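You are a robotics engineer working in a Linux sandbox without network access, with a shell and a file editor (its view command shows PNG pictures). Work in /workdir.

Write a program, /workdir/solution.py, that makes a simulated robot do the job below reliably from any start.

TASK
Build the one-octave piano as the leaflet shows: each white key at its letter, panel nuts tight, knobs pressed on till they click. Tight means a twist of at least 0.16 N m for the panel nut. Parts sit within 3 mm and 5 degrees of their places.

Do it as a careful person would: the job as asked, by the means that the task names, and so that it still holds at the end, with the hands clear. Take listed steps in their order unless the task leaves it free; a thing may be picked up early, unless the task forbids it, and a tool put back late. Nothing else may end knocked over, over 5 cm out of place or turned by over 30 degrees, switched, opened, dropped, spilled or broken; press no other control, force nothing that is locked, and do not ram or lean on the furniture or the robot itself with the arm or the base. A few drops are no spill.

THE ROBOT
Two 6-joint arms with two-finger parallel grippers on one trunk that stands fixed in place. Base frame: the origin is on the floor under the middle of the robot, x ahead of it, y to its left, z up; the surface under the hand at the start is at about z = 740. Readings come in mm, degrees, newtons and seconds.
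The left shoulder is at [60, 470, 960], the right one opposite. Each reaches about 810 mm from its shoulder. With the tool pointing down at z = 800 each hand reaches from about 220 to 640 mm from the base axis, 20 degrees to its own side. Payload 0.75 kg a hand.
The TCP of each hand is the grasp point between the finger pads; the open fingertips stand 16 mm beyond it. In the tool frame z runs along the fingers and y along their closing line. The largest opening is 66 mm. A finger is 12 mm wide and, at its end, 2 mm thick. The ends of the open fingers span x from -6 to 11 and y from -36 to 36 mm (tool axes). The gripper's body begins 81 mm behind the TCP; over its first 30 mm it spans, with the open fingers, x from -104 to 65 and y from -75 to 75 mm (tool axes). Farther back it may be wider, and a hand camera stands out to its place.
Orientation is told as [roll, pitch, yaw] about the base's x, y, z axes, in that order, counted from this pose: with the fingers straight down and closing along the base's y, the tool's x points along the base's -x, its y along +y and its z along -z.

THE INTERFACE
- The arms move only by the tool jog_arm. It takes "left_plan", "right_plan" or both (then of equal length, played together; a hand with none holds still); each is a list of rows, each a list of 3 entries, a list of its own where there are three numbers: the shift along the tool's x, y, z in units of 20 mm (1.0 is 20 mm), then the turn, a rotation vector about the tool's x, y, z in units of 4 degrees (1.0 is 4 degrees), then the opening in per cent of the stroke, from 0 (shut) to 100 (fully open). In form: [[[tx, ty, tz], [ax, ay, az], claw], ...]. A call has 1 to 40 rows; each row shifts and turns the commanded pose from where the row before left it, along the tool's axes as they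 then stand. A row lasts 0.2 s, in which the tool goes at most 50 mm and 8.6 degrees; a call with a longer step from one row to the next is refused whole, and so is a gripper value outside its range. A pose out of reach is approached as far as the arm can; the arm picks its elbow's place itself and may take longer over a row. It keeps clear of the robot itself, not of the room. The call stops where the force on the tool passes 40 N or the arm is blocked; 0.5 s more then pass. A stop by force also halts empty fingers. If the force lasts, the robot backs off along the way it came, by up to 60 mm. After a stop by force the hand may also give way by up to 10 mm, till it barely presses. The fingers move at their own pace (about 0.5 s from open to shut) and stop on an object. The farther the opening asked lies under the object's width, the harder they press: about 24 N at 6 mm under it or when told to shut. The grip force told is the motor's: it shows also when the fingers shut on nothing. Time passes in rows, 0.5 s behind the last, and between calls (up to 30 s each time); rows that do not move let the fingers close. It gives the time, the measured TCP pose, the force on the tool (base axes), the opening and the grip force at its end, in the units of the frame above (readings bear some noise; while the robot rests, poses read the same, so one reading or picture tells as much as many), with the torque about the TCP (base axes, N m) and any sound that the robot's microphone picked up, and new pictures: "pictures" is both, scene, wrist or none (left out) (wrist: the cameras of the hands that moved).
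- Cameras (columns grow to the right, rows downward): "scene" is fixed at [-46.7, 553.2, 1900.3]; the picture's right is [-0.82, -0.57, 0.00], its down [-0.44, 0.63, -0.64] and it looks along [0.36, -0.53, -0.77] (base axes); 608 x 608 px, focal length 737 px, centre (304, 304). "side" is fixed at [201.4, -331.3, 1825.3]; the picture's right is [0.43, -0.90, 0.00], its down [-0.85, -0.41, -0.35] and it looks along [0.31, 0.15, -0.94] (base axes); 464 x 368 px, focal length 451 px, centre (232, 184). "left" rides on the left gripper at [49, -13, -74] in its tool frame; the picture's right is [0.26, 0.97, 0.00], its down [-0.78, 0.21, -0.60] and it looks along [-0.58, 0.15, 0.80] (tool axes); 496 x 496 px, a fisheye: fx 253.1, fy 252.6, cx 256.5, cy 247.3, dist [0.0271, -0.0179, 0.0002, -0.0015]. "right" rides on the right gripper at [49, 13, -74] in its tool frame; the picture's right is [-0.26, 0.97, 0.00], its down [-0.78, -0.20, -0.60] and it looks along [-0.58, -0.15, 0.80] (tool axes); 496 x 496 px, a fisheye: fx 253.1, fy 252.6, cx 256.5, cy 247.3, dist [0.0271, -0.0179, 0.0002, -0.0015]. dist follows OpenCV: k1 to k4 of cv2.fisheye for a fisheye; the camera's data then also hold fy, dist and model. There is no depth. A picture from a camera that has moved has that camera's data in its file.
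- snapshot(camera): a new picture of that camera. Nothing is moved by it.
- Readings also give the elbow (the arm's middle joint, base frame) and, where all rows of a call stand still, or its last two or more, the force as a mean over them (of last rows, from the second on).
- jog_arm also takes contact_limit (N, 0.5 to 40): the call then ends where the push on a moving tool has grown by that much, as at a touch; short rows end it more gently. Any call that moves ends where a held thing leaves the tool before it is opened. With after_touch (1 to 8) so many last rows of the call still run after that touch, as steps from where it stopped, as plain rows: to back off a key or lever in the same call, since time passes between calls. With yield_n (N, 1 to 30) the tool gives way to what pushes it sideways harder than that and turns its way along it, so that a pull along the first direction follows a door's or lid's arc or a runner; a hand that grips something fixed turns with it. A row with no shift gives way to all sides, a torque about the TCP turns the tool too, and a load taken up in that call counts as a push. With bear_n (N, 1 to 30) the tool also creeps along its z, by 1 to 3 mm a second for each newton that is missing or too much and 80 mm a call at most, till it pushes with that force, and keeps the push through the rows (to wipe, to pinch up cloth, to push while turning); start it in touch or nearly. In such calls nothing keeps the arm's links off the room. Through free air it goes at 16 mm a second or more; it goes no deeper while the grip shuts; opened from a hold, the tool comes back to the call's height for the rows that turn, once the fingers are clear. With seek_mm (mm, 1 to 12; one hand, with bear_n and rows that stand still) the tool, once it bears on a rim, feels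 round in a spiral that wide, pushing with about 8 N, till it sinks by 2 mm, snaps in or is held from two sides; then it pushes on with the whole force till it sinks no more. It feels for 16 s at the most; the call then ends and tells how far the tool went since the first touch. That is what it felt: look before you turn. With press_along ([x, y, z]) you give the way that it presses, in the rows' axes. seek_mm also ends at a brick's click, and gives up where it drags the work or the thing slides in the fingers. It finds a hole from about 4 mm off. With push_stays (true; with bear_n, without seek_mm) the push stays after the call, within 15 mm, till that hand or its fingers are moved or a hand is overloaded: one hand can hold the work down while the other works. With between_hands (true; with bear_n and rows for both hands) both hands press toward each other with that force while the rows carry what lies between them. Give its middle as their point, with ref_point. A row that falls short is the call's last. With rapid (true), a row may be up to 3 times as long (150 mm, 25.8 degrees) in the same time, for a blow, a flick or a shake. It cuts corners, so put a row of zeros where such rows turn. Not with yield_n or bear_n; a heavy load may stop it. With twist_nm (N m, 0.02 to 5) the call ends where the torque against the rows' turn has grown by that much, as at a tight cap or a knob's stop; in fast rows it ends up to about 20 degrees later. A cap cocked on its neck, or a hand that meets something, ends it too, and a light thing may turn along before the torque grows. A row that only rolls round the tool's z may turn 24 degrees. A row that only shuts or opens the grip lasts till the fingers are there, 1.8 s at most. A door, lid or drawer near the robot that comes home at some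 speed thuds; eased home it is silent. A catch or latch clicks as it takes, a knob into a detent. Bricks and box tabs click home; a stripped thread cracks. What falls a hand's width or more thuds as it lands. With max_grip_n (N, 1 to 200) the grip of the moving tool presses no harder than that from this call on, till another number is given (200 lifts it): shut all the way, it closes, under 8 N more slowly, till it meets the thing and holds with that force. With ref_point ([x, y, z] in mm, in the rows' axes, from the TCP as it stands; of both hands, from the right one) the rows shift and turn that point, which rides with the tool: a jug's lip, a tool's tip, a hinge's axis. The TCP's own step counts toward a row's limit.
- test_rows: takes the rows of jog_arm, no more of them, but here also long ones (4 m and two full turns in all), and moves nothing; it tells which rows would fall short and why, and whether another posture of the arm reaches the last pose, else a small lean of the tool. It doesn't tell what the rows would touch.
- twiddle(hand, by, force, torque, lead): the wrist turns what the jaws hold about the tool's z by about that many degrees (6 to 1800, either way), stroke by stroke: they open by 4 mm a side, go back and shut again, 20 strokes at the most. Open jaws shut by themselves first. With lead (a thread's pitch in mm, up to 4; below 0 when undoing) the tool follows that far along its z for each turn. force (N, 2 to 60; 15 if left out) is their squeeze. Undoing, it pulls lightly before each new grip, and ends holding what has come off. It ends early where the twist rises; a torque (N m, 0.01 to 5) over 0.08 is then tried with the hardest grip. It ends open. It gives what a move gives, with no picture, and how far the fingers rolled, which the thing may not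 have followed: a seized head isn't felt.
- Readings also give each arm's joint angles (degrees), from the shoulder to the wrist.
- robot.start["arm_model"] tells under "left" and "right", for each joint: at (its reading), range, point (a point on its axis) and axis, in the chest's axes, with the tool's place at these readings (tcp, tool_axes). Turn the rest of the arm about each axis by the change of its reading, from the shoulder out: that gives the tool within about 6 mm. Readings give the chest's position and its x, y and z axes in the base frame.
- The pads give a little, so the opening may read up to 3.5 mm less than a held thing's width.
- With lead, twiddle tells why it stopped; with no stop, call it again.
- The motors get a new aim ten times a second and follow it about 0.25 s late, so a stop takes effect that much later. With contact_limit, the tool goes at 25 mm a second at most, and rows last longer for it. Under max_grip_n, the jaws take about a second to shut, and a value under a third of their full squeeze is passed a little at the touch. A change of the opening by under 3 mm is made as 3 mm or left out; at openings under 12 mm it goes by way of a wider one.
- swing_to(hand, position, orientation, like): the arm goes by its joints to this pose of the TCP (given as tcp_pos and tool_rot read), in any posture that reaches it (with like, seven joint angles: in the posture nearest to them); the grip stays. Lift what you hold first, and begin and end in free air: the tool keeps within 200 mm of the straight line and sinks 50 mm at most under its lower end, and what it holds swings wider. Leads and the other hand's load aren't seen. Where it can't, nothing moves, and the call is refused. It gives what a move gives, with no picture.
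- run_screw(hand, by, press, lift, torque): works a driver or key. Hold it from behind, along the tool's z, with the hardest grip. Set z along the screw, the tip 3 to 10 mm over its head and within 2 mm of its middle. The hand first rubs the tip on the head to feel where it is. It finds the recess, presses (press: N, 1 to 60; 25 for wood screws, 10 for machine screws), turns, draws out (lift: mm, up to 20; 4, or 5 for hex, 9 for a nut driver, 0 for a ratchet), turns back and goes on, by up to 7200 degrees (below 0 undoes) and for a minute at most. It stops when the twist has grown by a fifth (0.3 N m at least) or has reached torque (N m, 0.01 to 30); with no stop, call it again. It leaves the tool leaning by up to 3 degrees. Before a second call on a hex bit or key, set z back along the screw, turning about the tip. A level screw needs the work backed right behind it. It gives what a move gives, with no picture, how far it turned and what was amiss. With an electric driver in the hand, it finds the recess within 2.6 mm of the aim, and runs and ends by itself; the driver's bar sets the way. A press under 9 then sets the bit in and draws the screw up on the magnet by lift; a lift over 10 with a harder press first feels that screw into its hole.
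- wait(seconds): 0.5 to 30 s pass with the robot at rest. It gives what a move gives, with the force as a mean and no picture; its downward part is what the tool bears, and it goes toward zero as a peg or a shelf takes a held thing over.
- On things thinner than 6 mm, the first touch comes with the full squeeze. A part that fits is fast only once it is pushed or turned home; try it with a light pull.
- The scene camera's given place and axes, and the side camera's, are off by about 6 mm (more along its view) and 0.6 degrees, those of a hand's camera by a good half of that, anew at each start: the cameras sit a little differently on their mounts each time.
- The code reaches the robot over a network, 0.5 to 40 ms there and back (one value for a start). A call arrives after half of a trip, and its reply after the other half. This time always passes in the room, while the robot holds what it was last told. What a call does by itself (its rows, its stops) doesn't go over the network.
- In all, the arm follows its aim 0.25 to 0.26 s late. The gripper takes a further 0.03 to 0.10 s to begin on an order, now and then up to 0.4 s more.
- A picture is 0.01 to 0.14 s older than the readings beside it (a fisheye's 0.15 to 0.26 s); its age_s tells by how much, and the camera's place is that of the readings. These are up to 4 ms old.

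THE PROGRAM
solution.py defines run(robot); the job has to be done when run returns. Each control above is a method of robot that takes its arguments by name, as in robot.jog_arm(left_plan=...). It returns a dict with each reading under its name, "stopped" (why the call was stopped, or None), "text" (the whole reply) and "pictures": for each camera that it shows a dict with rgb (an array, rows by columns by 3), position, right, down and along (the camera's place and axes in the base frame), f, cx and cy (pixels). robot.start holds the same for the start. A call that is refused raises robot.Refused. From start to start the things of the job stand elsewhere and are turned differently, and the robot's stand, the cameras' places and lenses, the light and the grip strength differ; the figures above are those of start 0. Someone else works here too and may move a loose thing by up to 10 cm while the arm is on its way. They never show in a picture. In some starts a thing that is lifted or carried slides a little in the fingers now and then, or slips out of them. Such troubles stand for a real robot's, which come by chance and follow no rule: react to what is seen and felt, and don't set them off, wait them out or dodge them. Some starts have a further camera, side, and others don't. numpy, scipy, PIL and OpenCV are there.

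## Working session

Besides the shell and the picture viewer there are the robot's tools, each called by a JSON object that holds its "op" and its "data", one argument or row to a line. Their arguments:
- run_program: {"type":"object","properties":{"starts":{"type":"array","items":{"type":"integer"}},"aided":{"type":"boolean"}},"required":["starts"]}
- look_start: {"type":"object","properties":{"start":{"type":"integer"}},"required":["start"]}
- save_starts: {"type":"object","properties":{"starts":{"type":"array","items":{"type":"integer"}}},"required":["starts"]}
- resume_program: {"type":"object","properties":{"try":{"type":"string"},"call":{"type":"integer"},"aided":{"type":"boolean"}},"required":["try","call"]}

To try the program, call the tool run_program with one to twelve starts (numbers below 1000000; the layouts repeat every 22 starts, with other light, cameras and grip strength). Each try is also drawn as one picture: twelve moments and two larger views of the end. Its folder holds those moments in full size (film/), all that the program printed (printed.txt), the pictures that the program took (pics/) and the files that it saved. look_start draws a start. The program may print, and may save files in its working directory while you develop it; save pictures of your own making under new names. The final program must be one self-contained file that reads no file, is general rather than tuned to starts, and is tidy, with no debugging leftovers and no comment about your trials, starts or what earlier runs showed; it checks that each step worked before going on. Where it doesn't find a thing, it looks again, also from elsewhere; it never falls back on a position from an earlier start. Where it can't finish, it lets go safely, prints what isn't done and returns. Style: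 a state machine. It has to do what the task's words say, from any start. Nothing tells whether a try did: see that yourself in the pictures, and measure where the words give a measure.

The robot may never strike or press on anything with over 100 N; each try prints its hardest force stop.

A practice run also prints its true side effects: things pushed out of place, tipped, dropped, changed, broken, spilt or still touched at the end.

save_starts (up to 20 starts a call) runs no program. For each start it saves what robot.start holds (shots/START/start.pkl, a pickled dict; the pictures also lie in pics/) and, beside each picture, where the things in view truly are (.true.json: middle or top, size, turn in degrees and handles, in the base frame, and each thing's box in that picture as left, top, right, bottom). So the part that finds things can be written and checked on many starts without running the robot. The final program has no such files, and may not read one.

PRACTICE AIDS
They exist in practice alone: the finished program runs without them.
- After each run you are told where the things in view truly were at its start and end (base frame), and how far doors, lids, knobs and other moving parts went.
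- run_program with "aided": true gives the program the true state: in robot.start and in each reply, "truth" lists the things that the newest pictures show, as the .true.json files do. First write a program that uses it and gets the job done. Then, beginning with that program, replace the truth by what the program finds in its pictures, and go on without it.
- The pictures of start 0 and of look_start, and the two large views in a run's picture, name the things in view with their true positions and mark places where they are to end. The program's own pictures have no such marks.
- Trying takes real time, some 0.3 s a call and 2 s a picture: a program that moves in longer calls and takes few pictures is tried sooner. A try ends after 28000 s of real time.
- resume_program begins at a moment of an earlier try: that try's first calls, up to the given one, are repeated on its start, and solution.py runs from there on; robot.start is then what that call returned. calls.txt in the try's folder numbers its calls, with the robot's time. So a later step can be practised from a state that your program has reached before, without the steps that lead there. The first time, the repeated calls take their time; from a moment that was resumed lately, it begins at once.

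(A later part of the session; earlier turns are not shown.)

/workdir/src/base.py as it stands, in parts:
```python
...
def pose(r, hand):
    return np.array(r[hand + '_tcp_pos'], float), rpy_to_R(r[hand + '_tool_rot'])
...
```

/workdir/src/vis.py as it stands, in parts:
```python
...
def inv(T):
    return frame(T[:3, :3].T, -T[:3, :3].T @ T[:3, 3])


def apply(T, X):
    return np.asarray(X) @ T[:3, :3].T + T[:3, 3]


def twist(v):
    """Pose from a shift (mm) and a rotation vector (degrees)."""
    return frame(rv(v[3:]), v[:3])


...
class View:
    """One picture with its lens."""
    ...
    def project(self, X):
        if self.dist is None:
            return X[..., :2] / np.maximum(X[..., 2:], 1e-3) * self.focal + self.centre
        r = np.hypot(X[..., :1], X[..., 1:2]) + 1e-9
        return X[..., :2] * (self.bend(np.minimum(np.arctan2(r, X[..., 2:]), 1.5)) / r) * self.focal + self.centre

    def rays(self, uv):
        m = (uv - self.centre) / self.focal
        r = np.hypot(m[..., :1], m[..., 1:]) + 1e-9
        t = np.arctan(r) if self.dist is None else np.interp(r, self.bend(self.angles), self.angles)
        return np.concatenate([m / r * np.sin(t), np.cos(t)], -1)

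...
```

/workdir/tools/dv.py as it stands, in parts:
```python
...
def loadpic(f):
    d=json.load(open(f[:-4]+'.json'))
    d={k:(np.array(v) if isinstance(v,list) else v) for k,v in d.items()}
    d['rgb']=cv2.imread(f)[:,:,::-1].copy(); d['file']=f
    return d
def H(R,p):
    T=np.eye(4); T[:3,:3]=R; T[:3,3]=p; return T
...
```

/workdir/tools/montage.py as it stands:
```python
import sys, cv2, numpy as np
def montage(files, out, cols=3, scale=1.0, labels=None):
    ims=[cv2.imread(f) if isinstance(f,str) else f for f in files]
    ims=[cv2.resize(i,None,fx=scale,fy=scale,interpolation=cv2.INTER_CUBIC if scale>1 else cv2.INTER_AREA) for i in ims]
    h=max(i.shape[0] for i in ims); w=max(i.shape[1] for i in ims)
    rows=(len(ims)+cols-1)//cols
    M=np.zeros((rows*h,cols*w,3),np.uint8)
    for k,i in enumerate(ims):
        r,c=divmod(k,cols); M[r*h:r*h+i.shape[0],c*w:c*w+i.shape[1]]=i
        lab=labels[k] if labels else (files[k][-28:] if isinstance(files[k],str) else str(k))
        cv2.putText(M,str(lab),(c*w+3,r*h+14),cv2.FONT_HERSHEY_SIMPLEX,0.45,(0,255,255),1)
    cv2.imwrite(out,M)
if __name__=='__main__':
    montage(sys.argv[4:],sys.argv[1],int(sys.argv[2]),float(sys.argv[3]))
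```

View /workdir/tmp/m1.png

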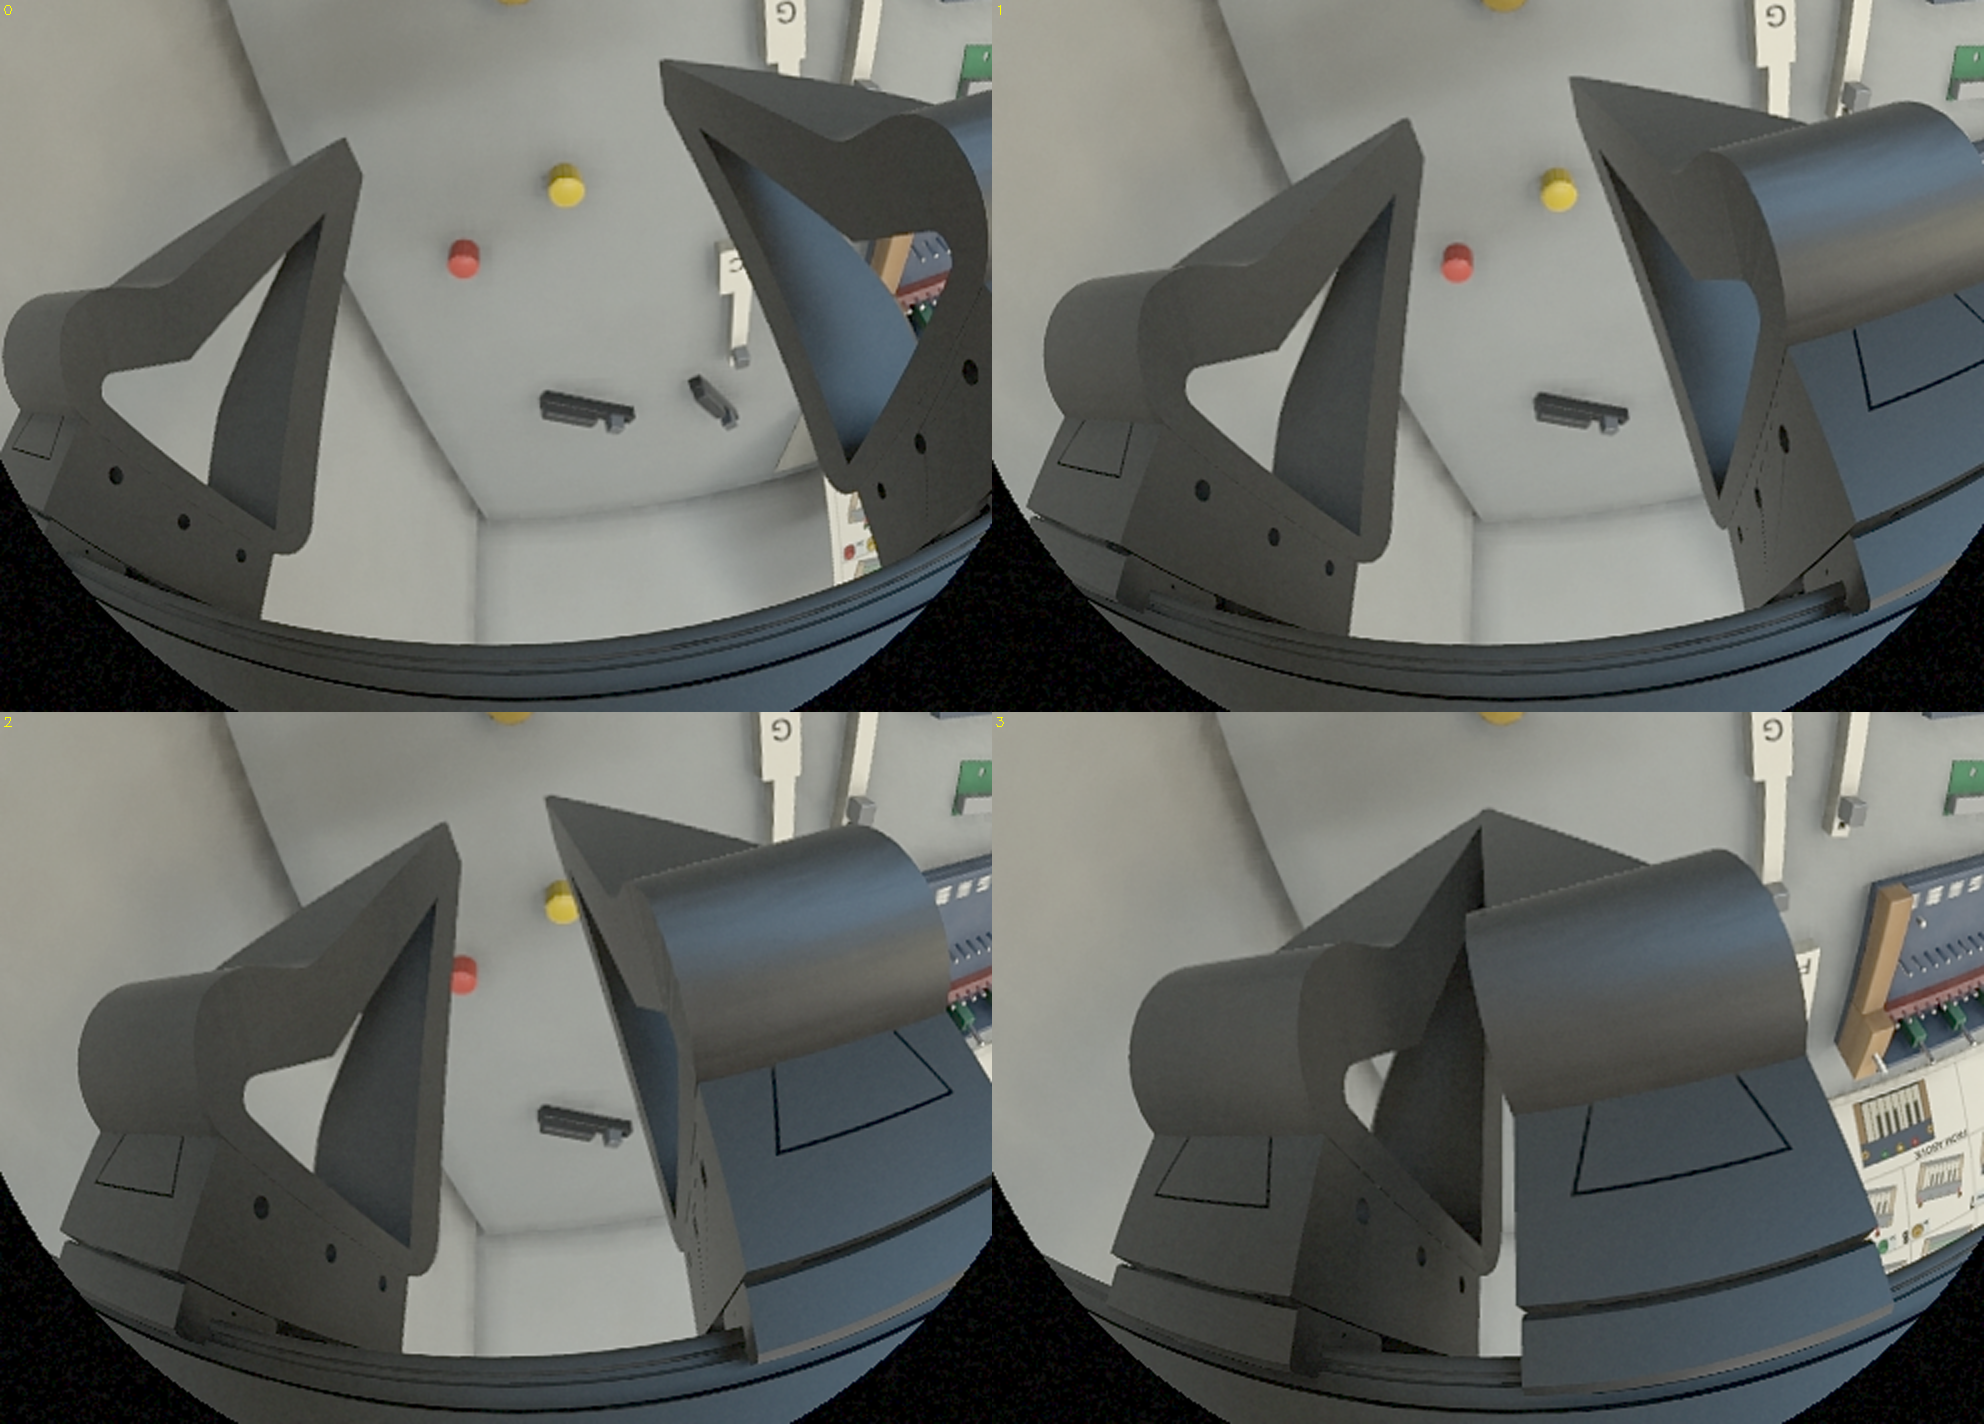

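```bash
cd /workdir; cat > tools/ba1.py <<'EOF'
exec(open('/workdir/tools/dv.py').read())
from scipy.optimize import least_squares
O={66:((0,0),dict(A=((347,138),(660,60)),B=((363,177),(665,103)),C=((326,213),(699,128)),D=((275,527),(849,463)),E=((191,358),None),F=((115,475),(969,371)),G=((183,521),(920,443)),H=((241,555),(881,491)),I=((290,553),(846,492)),J=((311,533),(832,482)),M=((262,617),(884,572)))),
33:((992,0),dict(A=((1408,118),(1569,76)),B=((1424,157),(1578,120)),C=((1396,194),(1599,147)),D=((1358,535),(1719,497)),E=((1279,348),(1694,279)),F=((1202,490),(1783,439)),G=((1273,537),(1758,497)),H=((1329,568),(1740,534)),Ko=((1065,418),None),Ki=((1160,422),(1785,348)),I=((1372,560),(1723,527)),J=((1390,540),(1713,517)),N=((1028,503),None),Ni=((1122,540),(1853,521)),T=((1205,263),(1712,152)),To=((1105,277),(1905,103)))),
20:((0,712),dict(A=((446,822),(545,796)),B=((461,860),(556,840)),C=((437,897),(567,872)),D=((411,1248),(675,1215)),E=((333,1055),(636,1005)),F=((261,1207),(703,1172)),G=((331,1253),None),H=((383,1283),None),Ko=((104,1132),(948,1000)),Ki=((215,1136),(696,1083)),N=((61,1230),None),Ni=((184,1272),(746,1274)),T=((250,967),(632,883)),To=((135,982),(862,827)))),
0:((992,712),dict(A=((1490,810),None),E=((1396,1050),None),F=((1363,1211),None),G=((1421,1256),None),H=((1462,1284),None),D=((1481,1245),None),Ko=((1154,1135),(1806,1057)),Ki=((1322,1136),(1516,1114)),N=((1113,1252),(1878,1231)),Ni=((1292,1297),(1516,1305)),T=((1350,943),(1467,913)),To=((1180,967),(1720,849))))}
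V=View(loadpic('runs/005_start9/pics/099_right.png'))
Rc=np.array([[-0.26,0.97,0],[-0.78,-0.20,-0.60],[-0.58,-0.15,0.80]]).T
Ms=[]
for s in range(40):
    d=pickle.load(open(f'shots/{s}/start.pkl','rb'))
    Ms.append([inv(H(*pose(d,h)[::-1]))@View(d['pictures'][h]).told for h in('left','right')])
Ms=np.array(Ms); print(np.round(Ms.mean(0),4).tolist()); print(Ms.std(0)[:,:3,3])
M0=Ms.mean(0)[1]
names=sorted({n for g in O for n in O[g][1]})
def res(x):
    M=M0@twist(x[:6]); P=dict(zip(names,x[6:].reshape(-1,3))); r=[x[:6]/[4,4,4,.3,.3,.3]*.5,(P['A']+P['B'])[[0,2]]*3-[0,32*3],[P['A'][1]*3,P['B'][1]*3]]
    for g,(o,pts) in O.items():
        for n,lr in pts.items():
            for s,uv in zip((-1,1),lr):
                if uv: r.append(V.project(apply(inv(M),(P[n]+[0,g/2,0])*[1,s,1]))-((np.array(uv)-o+.5)/2-.5+[0,140]))
    return np.concatenate(r)
s=least_squares(res,np.r_[np.zeros(6),np.tile([10,5,-30],len(names))],loss='soft_l1')
print(s.x[:6],np.sqrt(np.mean(s.fun**2)))
for n,p in zip(names,s.x[6:].reshape(-1,3)): print(n,p)
M=M0@twist(s.x[:6])
def ray(uv,o): return M[:3,:3]@V.rays((np.array(uv)-o+.5)/2-.5+[0,140])
# silhouette planes of wedge back edges: intersect planes seen at different gaps
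def plane(a,b,o,g,s):
    n=np.cross(ray(a,o),ray(b,o)); n/=np.linalg.norm(n); n=n*[1,s,1]; c=M[:3,3]*[1,s,1]-[0,g/2,0]; return np.r_[n,-n@c]
Pl=np.array([plane((340,140),(112,286),(0,0),66,-1),plane((670,59),(940,100),(0,0),66,1),plane((1400,120),(1175,266),(992,0),33,-1),plane((1580,77),(1806,122),(992,0),33,1),plane((438,825),(222,966),(0,712),20,-1),plane((556,796),(757,845),(0,712),20,1),plane((1480,813),(1280,949),(992,712),0,-1),plane((1497,811),(1648,863),(992,712),0,1)])
for z in (16,0,-20,-40):
    a=np.linalg.lstsq(Pl[:,:2],-Pl[:,2]*z-Pl[:,3],rcond=None); print(z,a[0],a[1])
for uv in [(262,618),(400,643),(500,645),(700,626),(884,572)]:
    d=ray(uv,(0,0)); print([M[:3,3]+d*(z-M[2,3])/d[2] for z in (-80,)],d)
EOF
python3 tools/ba1.py
```

```text
[[[0.2559, -0.7757, -0.5769, 48.7063], [0.9667, 0.2052, 0.1529, -12.7946], [-0.0002, -0.5968, 0.8024, -74.1628], [0.0, 0.0, 0.0, 1.0]], [[-0.2562, -0.7756, -0.5769, 48.4086], [0.9666, -0.2058, -0.1527, 12.94], [-0.0003, -0.5968, 0.8024, -73.945], [0.0, 0.0, 0.0, 1.0]]]
[[0.69 0.53 0.15]
 [0.75 0.55 0.91]]
[ 1.24  5.8   2.99 -0.02  0.54 -0.37] 1.8447027864142589
A [ 4.73 -0.18 15.95]
B [-4.73 -0.16 16.05]
C [-0.98  1.19 -2.67]
D [-20.12   6.69 -54.47]
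E [  6.97   5.55 -42.76]
F [  8.68   7.14 -61.02]
G [ -2.83   7.   -61.12]
H [-14.62   6.96 -61.13]
I [-25.85   7.28 -56.74]
J [-30.44   7.22 -52.89]
Ki [ 16.45   6.78 -58.65]
Ko [ 15.84  24.9  -58.39]
M [-22.77   7.52 -69.49]
N [ 15.76  24.85 -69.85]
Ni [ 15.9    6.71 -69.88]
T [ 21.61   6.01 -44.6 ]
To [ 21.42  25.57 -42.45]
16 [4.84 0.48] [0.43]
0 [8.   7.64] [0.61]
-20 [11.95 16.61] [0.98]
-40 [15.9  25.57] [1.5]
[array([ 93.78,  55.1 , -80.  ])] [-0.77 -0.63  0.07]
[array([ 98.56,  39.53, -80.  ])] [-0.9  -0.43  0.08]
[array([ 96.22,  27.62, -80.  ])] [-0.96 -0.27  0.09]
[array([ 99.13,   8.01, -80.  ])] [-0.99  0.08  0.09]
[array([103.97, -14.44, -80.  ])] [-0.91  0.4   0.07]
```

```bash
cd /workdir; ls; ls src tools runs; wc -l src/*.py tools/*.py; cat src/base.py src/kin.py
```

```text
pics
runs
shots
solution.py
src
start0
tmp
tools
runs:
003_start0
004_start0
004_start1
005_start2
005_start4
005_start9

src:
base.py
e1.py
e2.py
e3.py
kin.py
vis.py

tools:
ba0.py
ba1.py
chk_fk.py
crop.py
dv.py
fric.py
models.py
montage.py
t1.py
   49 src/base.py
   23 src/e1.py
   22 src/e2.py
   54 src/e3.py
   22 src/kin.py
  282 src/vis.py
   32 tools/ba0.py
   35 tools/ba1.py
   29 tools/chk_fk.py
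    7 tools/crop.py
   57 tools/dv.py
    9 tools/fric.py
   12 tools/models.py
   14 tools/montage.py
    8 tools/t1.py
  655 total
import numpy as np, cv2, pickle, time, os, math
from scipy.ndimage import gaussian_filter1d, uniform_filter1d
from numpy.lib.stride_tricks import sliding_window_view
from scipy.spatial.transform import Rotation as Rot
R0 = np.diag([-1.0, 1.0, -1.0])
def rpy_to_R(rpy):
    return Rot.from_euler('xyz', rpy, degrees=True).as_matrix() @ R0
def R_to_rpy(R):
    return Rot.from_matrix(R @ R0.T).as_euler('xyz', degrees=True)
def rv(v):
    return Rot.from_rotvec(np.asarray(v, float), degrees=True).as_matrix()
def to_rv(R):
    return Rot.from_matrix(R).as_rotvec(degrees=True)
def pose(r, hand):
    return np.array(r[hand + '_tcp_pos'], float), rpy_to_R(r[hand + '_tool_rot'])
def rows_between(p0, Ra, p1, Rb, claw, step=30.0, turn=6.0):
    w = to_rv(Ra.T @ Rb)
    n = max(1, int(np.ceil(max(np.linalg.norm(p1 - p0) / step, np.linalg.norm(w) / turn))))
    rows = []
    for i in range(n):
        R = Ra @ rv(w * i / n)
        rows.append([list(R.T @ (p1 - p0) / n / 20.0), list(w / n / 4.0), claw])
    return rows
class Dev:
    def __init__(s, robot):
        s.robot = robot; s.r = robot.start; s.log = []
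        s.cmd = {h: pose(robot.start, h) for h in ('left', 'right')}
        s.claw = {'left': 100, 'right': 100}
        s.keep(robot.start, 'start')
    def keep(s, r, tag):
        r = dict(r)
        s.r = r
        s.log.append((tag, dict(r), {h: (c[0].copy(), c[1].copy()) for h, c in s.cmd.items()}))
        return r
    def save(s):
        pickle.dump(s.log, open('log.pkl', 'wb'))
    def go(s, hand, p, R, claw=None, step=30.0, turn=6.0, tag='', **kw):
        if claw is not None: s.claw[hand] = claw
        p = np.array(p, float)
        rows = rows_between(*s.cmd[hand], p, R, s.claw[hand], step, turn)
        while rows:
            r = s.robot.jog_arm(**{hand + '_plan': rows[:40]}, **kw); rows = rows[40:]
        s.cmd[hand] = (p, R)
        s.keep(r, tag)
        pm, Rm = pose(r, hand)
        print(tag, hand, 'cmd', np.round(p, 1), 'err', np.round(pm - p, 1), np.round(to_rv(Rm @ R.T), 1), 'F', r[hand + '_contact_force'], 'gap', r[hand + '_finger_gap'], 'q', r[hand + '_joint angles'], r['stopped'])
        return r
    def snap(s, cam, tag=''):
        return s.keep(s.robot.snapshot(camera=cam), tag)
SHOULDER = {'left': np.array([60.0, 470.0, 960.0]), 'right': np.array([60.0, -470.0, 960.0])}
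UPPER = np.array([59.55, 0.0, 300.0]); FORE = 300.0; HAND = 199.8
def rz(a):
    c, s = math.cos(math.radians(a)), math.sin(math.radians(a))
    return np.array([[c, -s, 0], [s, c, 0], [0, 0, 1.0]])
def ry(a):
    c, s = math.cos(math.radians(a)), math.sin(math.radians(a))
    return np.array([[c, 0, s], [0, 1.0, 0], [-s, 0, c]])
def fk(hand, q):
    A = rz(q[0]) @ ry(q[1]); B = A @ ry(q[2]); R = B @ rz(q[3]) @ ry(q[4]) @ rz(q[5])
    return SHOULDER[hand] + A @ UPPER + B[:, 2] * FORE + R[:, 2] * HAND, R
def ik(hand, p, R):
    w = np.asarray(p) - R[:, 2] * HAND - SHOULDER[hand]
    d = np.linalg.norm(w); u = np.linalg.norm(UPPER); off = math.degrees(math.atan2(UPPER[0], UPPER[2]))
    c = (d * d - u * u - FORE * FORE) / (2 * u * FORE)
    if c > 1: return None
    bend = math.degrees(math.acos(c))
    q1 = math.degrees(math.atan2(w[1], w[0]))
    q2 = math.degrees(math.atan2(math.hypot(w[0], w[1]), w[2]) - math.acos((d * d + u * u - FORE * FORE) / (2 * d * u))) - off
    q3 = bend + off
    M = (rz(q1) @ ry(q2 + q3)).T @ R
    return np.array([q1, q2, q3, math.degrees(math.atan2(M[1, 2], M[0, 2])), math.degrees(math.acos(np.clip(M[2, 2], -1, 1))), math.degrees(math.atan2(M[2, 1], -M[2, 0]))])
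```

```bash
cd /workdir; cat src/vis.py; cat tools/dv.py tools/models.py
```

```text
PAINT = dict(table=(120, 124, 124), ivory=(205, 202, 188), ink=(45, 45, 48), black=(24, 24, 25), lead=(85, 90, 102),
             wood=(150, 102, 58), navy=(52, 62, 88), felt=(110, 38, 38), pot=(30, 85, 55), steel=(45, 52, 68), glint=(150, 155, 165),
             shaft=(95, 95, 105), white=(195, 195, 190), pcb=(45, 120, 68), rubber=(140, 140, 140), hole=(22, 24, 28), socket=(60, 58, 48),
             brass=(150, 118, 35), red=(170, 45, 42), yellow=(190, 155, 35), green=(40, 135, 72), finger=(24, 24, 24))
SIDE_SHADE = 0.58


def frame(R=None, p=(0, 0, 0)):
    T = np.eye(4)
    if R is not None:
        T[:3, :3] = R
    T[:3, 3] = p
    return T


def inv(T):
    return frame(T[:3, :3].T, -T[:3, :3].T @ T[:3, 3])


def apply(T, X):
    return np.asarray(X) @ T[:3, :3].T + T[:3, 3]


def twist(v):
    """Pose from a shift (mm) and a rotation vector (degrees)."""
    return frame(rv(v[3:]), v[:3])


def untwist(T):
    return np.r_[T[:3, 3], to_rv(T[:3, :3])]


class Shape:
    """A solid of boxes and upright posts, with painted strokes on its top faces."""

    def __init__(self, boxes=(), posts=(), strokes=(), pitch=2.5):
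        self.boxes = np.array([b[:6] for b in boxes], np.float32).reshape(-1, 3, 2)
        self.posts = np.array([p[:5] for p in posts], np.float32).reshape(-1, 5)
        self.strokes = [(np.array(s[0], np.float32), s[1], s[2]) for s in strokes]
        self.paint = np.array([PAINT[s[-1]] for s in (*boxes, *posts, *strokes)], float)
        corners = [self.boxes[:, :, 0], self.boxes[:, :, 1]]
        for sign, z in ((-1, 3), (1, 4)):
            corners.append(np.c_[self.posts[:, :2] + sign * self.posts[:, 2:3], self.posts[:, z]])
        self.lo, self.hi = np.vstack(corners).min(0), np.vstack(corners).max(0)
        self.edges = self.sample_edges(pitch)

    def sample_edges(self, pitch):
        """Rows of point, tangent, the normals of the two faces, post radius (outlines only), solid number."""
        out, axes = [], np.eye(3)

        def add(P, t, n1, n2, radius, solid):
            out.append(np.hstack([P] + [np.broadcast_to(v, (len(P), len(np.atleast_1d(v).T))) for v in (t, n1, n2, radius, solid)]))

        def spread(length):
            n = max(1, int(round(length / pitch)))
            return ((np.arange(n) + 0.5) / n)[:, None]

        for i, box in enumerate(self.boxes):
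            flat = box[2, 1] - box[2, 0] < 0.2
            for a, b, c in ((0, 1, 2), (1, 0, 2), (2, 0, 1)):
                for sb, sc in ((0, 0), (0, 1), (1, 0), (1, 1)):
                    if not (flat and (a == 2 or sc == 0)):
                        start = axes[a] * box[a, 0] + axes[b] * box[b, sb] + axes[c] * box[c, sc]
                        span = box[a, 1] - box[a, 0]
                        add(start + spread(span) * span * axes[a], axes[a], axes[b] * (2 * sb - 1), axes[c] * (2 * sc - 1), 0, i)
        for i, (x, y, r, z0, z1) in enumerate(self.posts, len(self.boxes)):
            a = 2 * np.pi * spread(max(8 * pitch, 4 * np.pi * r))
            out_dir, round_dir = np.c_[np.cos(a), np.sin(a), 0 * a], np.c_[-np.sin(a), np.cos(a), 0 * a]
            add([x, y, z1] + r * out_dir, round_dir, out_dir, axes[2], 0, i)
            if z1 - z0 > 0.2:
                add([x, y, z0] + r * out_dir, round_dir, out_dir, out_dir, 0, i)
                for side in (-r, r):
                    add([x, y, z0] + spread(2 * (z1 - z0)) * (z1 - z0) * axes[2], axes[2], 0 * axes[2], 0 * axes[2], side, i)
        for i, (lines, width, z) in enumerate(self.strokes, len(self.boxes) + len(self.posts)):
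            for x0, y0, x1, y1 in lines:
                d = np.array([x1 - x0, y1 - y0, 0])
                add([x0, y0, z] + spread(1.5 * np.linalg.norm(d)) * d, d / np.linalg.norm(d), axes[2], axes[2], 0, i)
        return np.vstack(out)

    def outline(self, eye):
        """Edge points and tangents that may show from this eye point, and their row numbers."""
        E = self.edges
        P, view = E[:, :3].copy(), eye - E[:, :3]
        rim = E[:, 12] != 0
        level = np.maximum(np.hypot(view[rim, 0], view[rim, 1]), 1e-6)[:, None]
        lean = np.clip(np.abs(E[rim, 12:13]) / level, 0, 1)
        toward = view[rim, :2] / level
        P[rim, :2] += E[rim, 12:13] * np.sqrt(1 - lean ** 2) * toward[:, ::-1] * (-1, 1) + np.abs(E[rim, 12:13]) * lean * toward
        keep = np.flatnonzero(rim | ((view * E[:, 6:9]).sum(1) > 0) | ((view * E[:, 9:12]).sum(1) > 0))
        return P[keep], E[keep, 3:6], keep

    def cast(self, eye, rays):
        """Distance to the first hit of each ray and the face that it hits (6 numbers a solid, top last)."""
        n, eye = len(rays), eye.astype(np.float32)
        far, face = np.full(n, np.inf, np.float32), np.zeros(n, int)
        D = np.where(np.abs(rays) < 1e-7, 1e-7, rays).astype(np.float32).T.copy()
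        step = 1 / D

        def slab(lo, hi, step):
            a, b = (lo - eye)[:, None] * step, (hi - eye)[:, None] * step
            near = np.minimum(a, b)
            enter = near.max(0)
            return near, enter, (enter < np.maximum(a, b).min(0)) & (enter > 0)

        a, b = (self.lo - eye)[:, None] * step, (self.hi - eye)[:, None] * step
        sel = np.flatnonzero(np.maximum(np.minimum(a, b).max(0), 0) < np.maximum(a, b).min(0))
        if not len(sel):
            return far, face
        D, step = D[:, sel], step[:, sel]
        t, f = far[sel], face[sel]
        for i, box in enumerate(self.boxes):
            near, enter, hit = slab(box[:, 0], box[:, 1], step)
            k = np.flatnonzero(hit & (enter < t))
            axis = near[:, k].argmax(0)
            t[k], f[k] = enter[k], 6 * i + 2 * axis + (D[axis, k] < 0)
        level = D[0] ** 2 + D[1] ** 2
        for i, (x, y, r, z0, z1) in enumerate(self.posts, len(self.boxes)):
            ex, ey = x - eye[0], y - eye[1]
            room = r * r * level - (ex * D[1] - ey * D[0]) ** 2
            k = np.flatnonzero(room > 0)
            mid, half = (ex * D[0, k] + ey * D[1, k]) / level[k], np.sqrt(room[k]) / level[k]
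            a, b = (z0 - eye[2]) * step[2, k], (z1 - eye[2]) * step[2, k]
            cap = np.minimum(a, b)
            enter = np.maximum(mid - half, cap)
            hit = (enter < np.minimum(mid + half, np.maximum(a, b))) & (enter > 0) & (enter < t[k])
            t[k[hit]], f[k[hit]] = enter[hit], 6 * i + 5 * (cap >= mid - half)[hit]
        if self.strokes:
            X = eye[:, None] + D * np.minimum(t, 1e4)
            for i, (lines, width, z) in enumerate(self.strokes, len(self.boxes) + len(self.posts)):
                lo, hi = lines.reshape(-1, 2).min(0) - width, lines.reshape(-1, 2).max(0) + width
                k = np.flatnonzero((np.abs(X[2] - z) < 0.05) & (X[0] > lo[0]) & (X[0] < hi[0]) & (X[1] > lo[1]) & (X[1] < hi[1]))
                f[k[stroke_distance(X[:2, k].T, lines) < width / 2]] = 6 * i + 5
        far[sel], face[sel] = t, f
        return far, face


def stroke_distance(X, lines):
    d, rel = lines[:, 2:] - lines[:, :2], X[:, None] - lines[:, :2]
    u = np.clip((rel * d).sum(2) / (d * d).sum(1), 0, 1)
    return np.linalg.norm(rel - u[..., None] * d, axis=2).min(1, initial=1e9)


class View:
    """One picture with its lens."""

    def __init__(self, data):
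        self.rgb = np.asarray(data['rgb'], np.float32)
        self.focal = np.array([data['f'], data.get('fy', data['f'])])
        self.centre = np.array([data['cx'], data['cy']])
        self.dist = data.get('dist')
        self.size = np.array(self.rgb.shape[1::-1])
        u, _, vt = np.linalg.svd(np.array([data['right'], data['down'], data['along']]).T)
        self.told = frame(u @ vt, data['position'])
        self.free = np.zeros(self.rgb.shape[:2], np.uint8)
        self.free[2:-2, 2:-2] = 1
        if self.dist is not None:
            y, x = np.indices(self.free.shape)
            self.free[np.hypot(x - self.centre[0], y - self.centre[1]) > LENS_RADIUS] = 0
            self.angles = np.linspace(0, 1.5, 600)
        self.blurred = {}

    def bend(self, t):
        k, s = self.dist, t * t
        return t * (1 + s * (k[0] + s * (k[1] + s * (k[2] + s * k[3]))))

    def project(self, X):
        if self.dist is None:
            return X[..., :2] / np.maximum(X[..., 2:], 1e-3) * self.focal + self.centre
        r = np.hypot(X[..., :1], X[..., 1:2]) + 1e-9
        return X[..., :2] * (self.bend(np.minimum(np.arctan2(r, X[..., 2:]), 1.5)) / r) * self.focal + self.centre

    def rays(self, uv):
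        m = (uv - self.centre) / self.focal
        r = np.hypot(m[..., :1], m[..., 1:]) + 1e-9
        t = np.arctan(r) if self.dist is None else np.interp(r, self.bend(self.angles), self.angles)
        return np.concatenate([m / r * np.sin(t), np.cos(t)], -1)

    def sees(self, uv):
        x, y = (np.clip(uv[..., i] + 0.5, 0, self.size[i] - 1).astype(int) for i in (0, 1))
        return self.free[y, x] > 0

    def colours(self, uv, blur=0.0):
        if blur not in self.blurred:
            self.blurred[blur] = cv2.GaussianBlur(self.rgb, (0, 0), blur) if blur else self.rgb
        return cv2.remap(self.blurred[blur], uv.astype(np.float32), None, cv2.INTER_CUBIC, borderMode=cv2.BORDER_REPLICATE)


LENS_RADIUS = 272


def render(scene, rays):
    """Cast rays (camera axes) into a list of (shape, pose in the camera); give distance, thing and face."""
    far, thing, face = np.full(len(rays), np.inf), np.full(len(rays), -1), np.zeros(len(rays), int)
    for i, (shape, T) in enumerate(scene):
        middle, radius = apply(T, (shape.lo + shape.hi) / 2), np.linalg.norm(shape.hi - shape.lo) / 2
        k = np.flatnonzero(rays @ middle > math.sqrt(middle @ middle - radius ** 2) if middle @ middle > radius ** 2 else far > 0)
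        if len(k):
            t, f = shape.cast(inv(T)[:3, 3], rays[k] @ T[:3, :3])
            nearer = t < far[k]
            k = k[nearer]
            far[k], thing[k], face[k] = t[nearer], i, f[nearer]
    return far, thing, face


def palette(scene):
    """Expected colour of every face of the scene (the table's comes first) and each thing's first row."""
    shade = np.array([SIDE_SHADE] * 4 + [0.3, 1.0])[None, :, None]
    parts = [np.array([PAINT['table']], float)] + [(shape.paint[:, None] * shade).reshape(-1, 3) for shape, _ in scene]
    return np.vstack(parts), np.r_[np.cumsum([len(p) for p in parts])[:-1], 0]


class Probes:
    """Short lines across the edges that a scene should show, each matched along itself with the picture."""
    HALF = 8

    def __init__(self, view, scene, which, scale=1.0, reach=3.0, spacing=4.0, learn=False):
        rows = []
        for i in which:
            shape, T = scene[i]
            P, tangent, index = shape.outline(inv(T)[:3, 3])
            X = apply(T, P)
            uv = view.project(X)
            along = view.project(X + 0.1 * tangent @ T[:3, :3].T) - uv
            length = np.linalg.norm(along, axis=1)
            k = np.flatnonzero(view.sees(uv) & (X[:, 2] > 5) & (length > 3e-2 * view.focal[0] / np.linalg.norm(X, axis=1)))
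            normal = along[k, ::-1] * (-1, 1) / length[k, None]
            heading = np.arctan2(normal[:, 1], normal[:, 0]) % np.pi // (np.pi / 4)
            rows.append(np.c_[uv[k], normal, P[k], np.linalg.norm(X[k], axis=1), np.full(len(k), i), index[k], heading])
        A = np.vstack(rows)
        sides = A[:, None, :2] + np.array([-0.3, 0.3])[:, None] * A[:, None, 2:4]
        far, thing, face = (v.reshape(-1, 2) for v in render(scene, view.rays(sides).reshape(-1, 3)))
        slack = 0.6 + 0.012 * A[:, 7]
        A = A[(far.min(1) > A[:, 7] - slack) & (far.min(1) < A[:, 7] + slack) & (thing == A[:, 8:9]).any(1)]
        A = A[np.unique(np.c_[A[:, :2] // spacing, A[:, 8], A[:, 10]], axis=0, return_index=True)[1]]
        step, wide = scale / 2, int(round(2 * reach / scale))
        line = A[:, None, :2] + np.arange(-self.HALF, self.HALF + 1)[:, None] * step * A[:, None, 2:4]
        keep = view.sees(line[:, 2:-2:3]).all(1)
        A, line = A[keep], line[keep]
        self.uv, self.normal, self.points, self.thing, self.index = A[:, :2], A[:, 2:4], A[:, 4:7], A[:, 8].astype(int), A[:, 9].astype(int)
        self.shifts = np.arange(-wide, wide + 1) * step
        self.score, self.strength = np.zeros((len(A), len(self.shifts))), np.zeros(len(A))
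        if not len(A):
            return
        between = (line[:, 1:] + line[:, :-1]) / 2
        _, thing, face = render(scene, view.rays(between).reshape(-1, 3))
        colours, first = palette(scene)
        ids = (first[thing] + face).reshape(len(A), -1)
        offsets = (np.arange(-self.HALF - wide, self.HALF + wide) + 0.5) * step
        long_line = self.uv[:, None] + offsets[:, None] * self.normal[:, None]
        aside = self.normal[:, None, ::-1] * (-1, 1) * scale
        seen = sum(view.colours(long_line + k * aside, 0.0 if scale <= 1 else scale * 0.6) for k in (-1, 0, 1)) / 3
        here = seen[:, wide:seen.shape[1] - wide]
        colours = colours * (here.mean((0, 1)) / colours[ids].mean((0, 1)) if learn else np.ones(3))
        if learn:
            pure = np.zeros(ids.shape, bool)
            pure[:, 3:-3] = (ids[:, 3:-3] == ids[:, :-6]) & (ids[:, 3:-3] == ids[:, 6:])
            count = np.bincount(ids[pure], minlength=len(colours))[:, None]
            total = np.stack([np.bincount(ids[pure], here[pure][:, c], len(colours)) for c in range(3)], 1)
            colours = (total + 4 * colours) / (count + 4)
        model = gaussian_filter1d(colours[ids], 1.7, axis=1, mode='nearest')
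        window = np.exp(-0.5 * (np.arange(1 - self.HALF, self.HALF) / 3.6) ** 2)[:, None]
        expected = np.diff(model, axis=1) / (model.mean((1, 2)) + 8)[:, None, None]
        level = uniform_filter1d(seen.mean(2), 2 * self.HALF, axis=1)[:, self.HALF:self.HALF + 2 * wide + 1] + 8
        slopes = sliding_window_view(np.diff(gaussian_filter1d(seen, 0.8, axis=1), axis=1), 2 * self.HALF - 1, axis=1)
        power = (expected ** 2 * window).sum((1, 2))
        match = np.einsum('nsck,nkc->ns', slopes, expected * window) / level
        found = np.einsum('nsck,nsck,k->ns', slopes, slopes, window[:, 0]) / level ** 2
        self.score = match / np.sqrt((power[:, None] + 1e-3) * (found + 0.25 * power[:, None] + 1e-3)) * 1.12
        self.score *= view.sees(long_line[:, self.HALF:self.HALF + 2 * wide + 1])
        self.match = match
        self.strength = power / (power + 0.012)

    def nearest(self, at, spread):
        """The best match of each probe near the given shifts: its shift and its quality."""
        n, s = np.arange(len(at)), self.score
        peak = np.zeros(s.shape, bool)
        peak[:, 1:-1] = (s[:, 1:-1] >= s[:, :-2]) & (s[:, 1:-1] > s[:, 2:])
        quality = np.clip((s - 0.35) / 0.45, 0, 1.2) * peak
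        k = np.clip((quality * np.exp(-0.5 * ((self.shifts - at[:, None]) / spread) ** 2)).argmax(1), 1, len(self.shifts) - 2)
        a, b, c = s[n, k - 1], s[n, k], s[n, k + 1]
        fine = np.clip(0.5 * (c - a) / np.maximum(2 * b - a - c, 1e-6), -0.5, 0.5)
        return self.shifts[k] + fine * (self.shifts[1] - self.shifts[0]), np.minimum(quality[n, k], 1)
import json, sys, glob
exec(open('/workdir/src/base.py').read()); exec(open('/workdir/src/kin.py').read())
np.set_printoptions(suppress=True,linewidth=200,precision=2)
sys.path.insert(0,'/workdir/tools')
from montage import montage
def loadpic(f):
    d=json.load(open(f[:-4]+'.json'))
    d={k:(np.array(v) if isinstance(v,list) else v) for k,v in d.items()}
    d['rgb']=cv2.imread(f)[:,:,::-1].copy(); d['file']=f
    return d
def H(R,p):
    T=np.eye(4); T[:3,:3]=R; T[:3,3]=p; return T
def campose(d):
    M=np.array([d['right'],d['down'],d['along']]).T
    u,_,vt=np.linalg.svd(M); return H(u@vt,d['position'])
def proj(d,X):
    if 'dist' not in d: return X[...,:2]/X[...,2:]*d['f']+[d['cx'],d['cy']]
    r=np.hypot(X[...,0],X[...,1])+1e-9; t=np.arctan2(r,X[...,2]); k=d['dist']; t2=t*t
    s=t*(1+t2*(k[0]+t2*(k[1]+t2*(k[2]+t2*k[3]))))/r
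    return np.stack([d['f']*s*X[...,0]+d['cx'],d['fy']*s*X[...,1]+d['cy']],-1)
def truth(start):
    T={}
    for f in glob.glob(f'/workdir/shots/{start%22}/pics/*.true.json'):
        for t in json.load(open(f))['things']: T[(t['name'],tuple(t['centre']))]=t
    return list(T.values())
def tpose(t): return H(rz(t['yaw']),[t['centre'][0],t['centre'][1],740])
exec(open('/workdir/src/vis.py').read())
def draw(view, scene, S=2, probes=None, at=None, box=None, gamma=0.7):
    im=cv2.resize((255*(view.rgb[:,:,::-1]/255)**gamma).astype(np.uint8),None,fx=S,fy=S,interpolation=cv2.INTER_CUBIC)
    pr=probes or Probes(view,scene,range(len(scene)),spacing=2.5)
    sh,q=pr.nearest(np.zeros(len(pr.uv)),2.0) if len(pr.uv) else ([],[])
    for uv,s,w,st,n in zip(pr.uv,sh,q,pr.strength,pr.normal):
        if st<0.08: continue
        c=(0,255,0) if (w>0.3 and abs(s)<0.5) else (0,255,255) if (w>.3 and abs(s)<1.2) else (0,0,255) if w>0.3 else (255,0,255)
        p=((uv+.5)*S-.5)
        cv2.circle(im,(int(round(p[0]*8)),int(round(p[1]*8))),5 if S<3 else 8,c,-1,cv2.LINE_AA,3)
    if box is not None: im=im[box[1]*S:box[3]*S,box[0]*S:box[2]*S]
    return im
def rect(view,T,x0,x1,y0,y1,z,res=4):
    xs=np.arange(x0,x1,1/res); ys=np.arange(y1,y0,-1/res)
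    X=np.stack(np.broadcast_arrays(xs[None,:],ys[:,None],z),-1)
    uv=view.project(apply(T,X)); return view.colours(uv), view.sees(uv), X
def fit1(view,scene,i,stages=((4,24),(2,10),(1,4),(1,2.5)),sig=(20,20,20,5,5,5)):
    """free fit of one thing (development)"""
    shape,T0=scene[i]; T=T0.copy(); scene=list(scene)
    for k,(scale,reach) in enumerate(stages):
        scene[i]=(shape,T)
        pr=Probes(view,scene,[i],scale,reach,spacing=max(4,2*scale),learn=k==len(stages)-1)
        if len(pr.uv)<10: return T,0,pr
        for spread in np.geomspace(reach*.7,scale*.9,6):
            f=lambda T:((view.project(apply(T,pr.points))-pr.uv)*pr.normal).sum(1)
            at=f(T); sh,q=pr.nearest(at,spread); r=sh-at
            w=q*pr.strength/(1+(r/(spread*.6))**2)**2/scale**2
            J=np.stack([(f(T@twist(e*.01))-at)/.01 for e in np.eye(6)],1)
            L=np.diag(1/np.array(sig)**2)
            T=T@twist(np.linalg.solve(J.T@(J*w[:,None])+L,J.T@(w*r)-L@untwist(inv(T0)@T)))
    return T,(q*pr.strength*(np.abs(r)<1)).sum()/pr.strength.sum(),pr
CP=dict(zb=14,xo=118,xi=96.5,yf=-82,yr=82,zf=31,ym=22,zr=47.5,lipy=-78,lipz=18,wally=78,wallz=47,ry0=39,ry1=50,rz=22,g0=-88.5,gp=13.9,yg=-7,zg=29,yb=44.5,zbb=34,sp=50,ys=68,zs=66,potw=6,pot0=62,pot1=74,potz=42,xt=108,yt=52.5,zt=66,xp=71,yp=-45,zp=21,zc=14,sr=3,tr=3,pr=2,xb=118,yfb=-82)
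def case_shape(p,strokes=()):
    g=lambda *k:[p[a] for a in k]
    B=[(-p['xb'],p['xb'],p['yfb'],p['yr'],0,p['zb'],'navy'),(-p['xi'],p['xi'],p['yfb'],p['lipy'],p['zb'],p['lipz'],'navy'),(-p['xi'],p['xi'],p['wally'],p['yr'],p['zb'],p['wallz'],'navy'),(-p['xi'],p['xi'],p['ry0'],p['ry1'],p['zb'],p['rz'],'felt')]
    for a,b in ((-p['xo'],-p['xi']),(p['xi'],p['xo'])):
        B+=[(a,b,p['yf'],p['ym'],p['zb'],p['zf'],'wood'),(a,b,p['ym'],p['yr'],p['zb'],p['zr'],'wood')]
    P=[]
    for x in (-p['sp'],0,p['sp']):
        B.append((x-p['potw'],x+p['potw'],p['pot0'],p['pot1'],p['zb'],p['potz'],'pot')); P.append((x,p['ys'],p['sr'],p['potz'],p['zs'],'shaft'))
    for s in (-1,1):
        P+=[(s*p['xt'],p['yt'],p['tr'],p['zr'],p['zt'],'shaft'),(s*p['xp'],p['yp'],p['pr'],p['zb'],p['zp'],'white')]
    return Shape(B,P,strokes)
```

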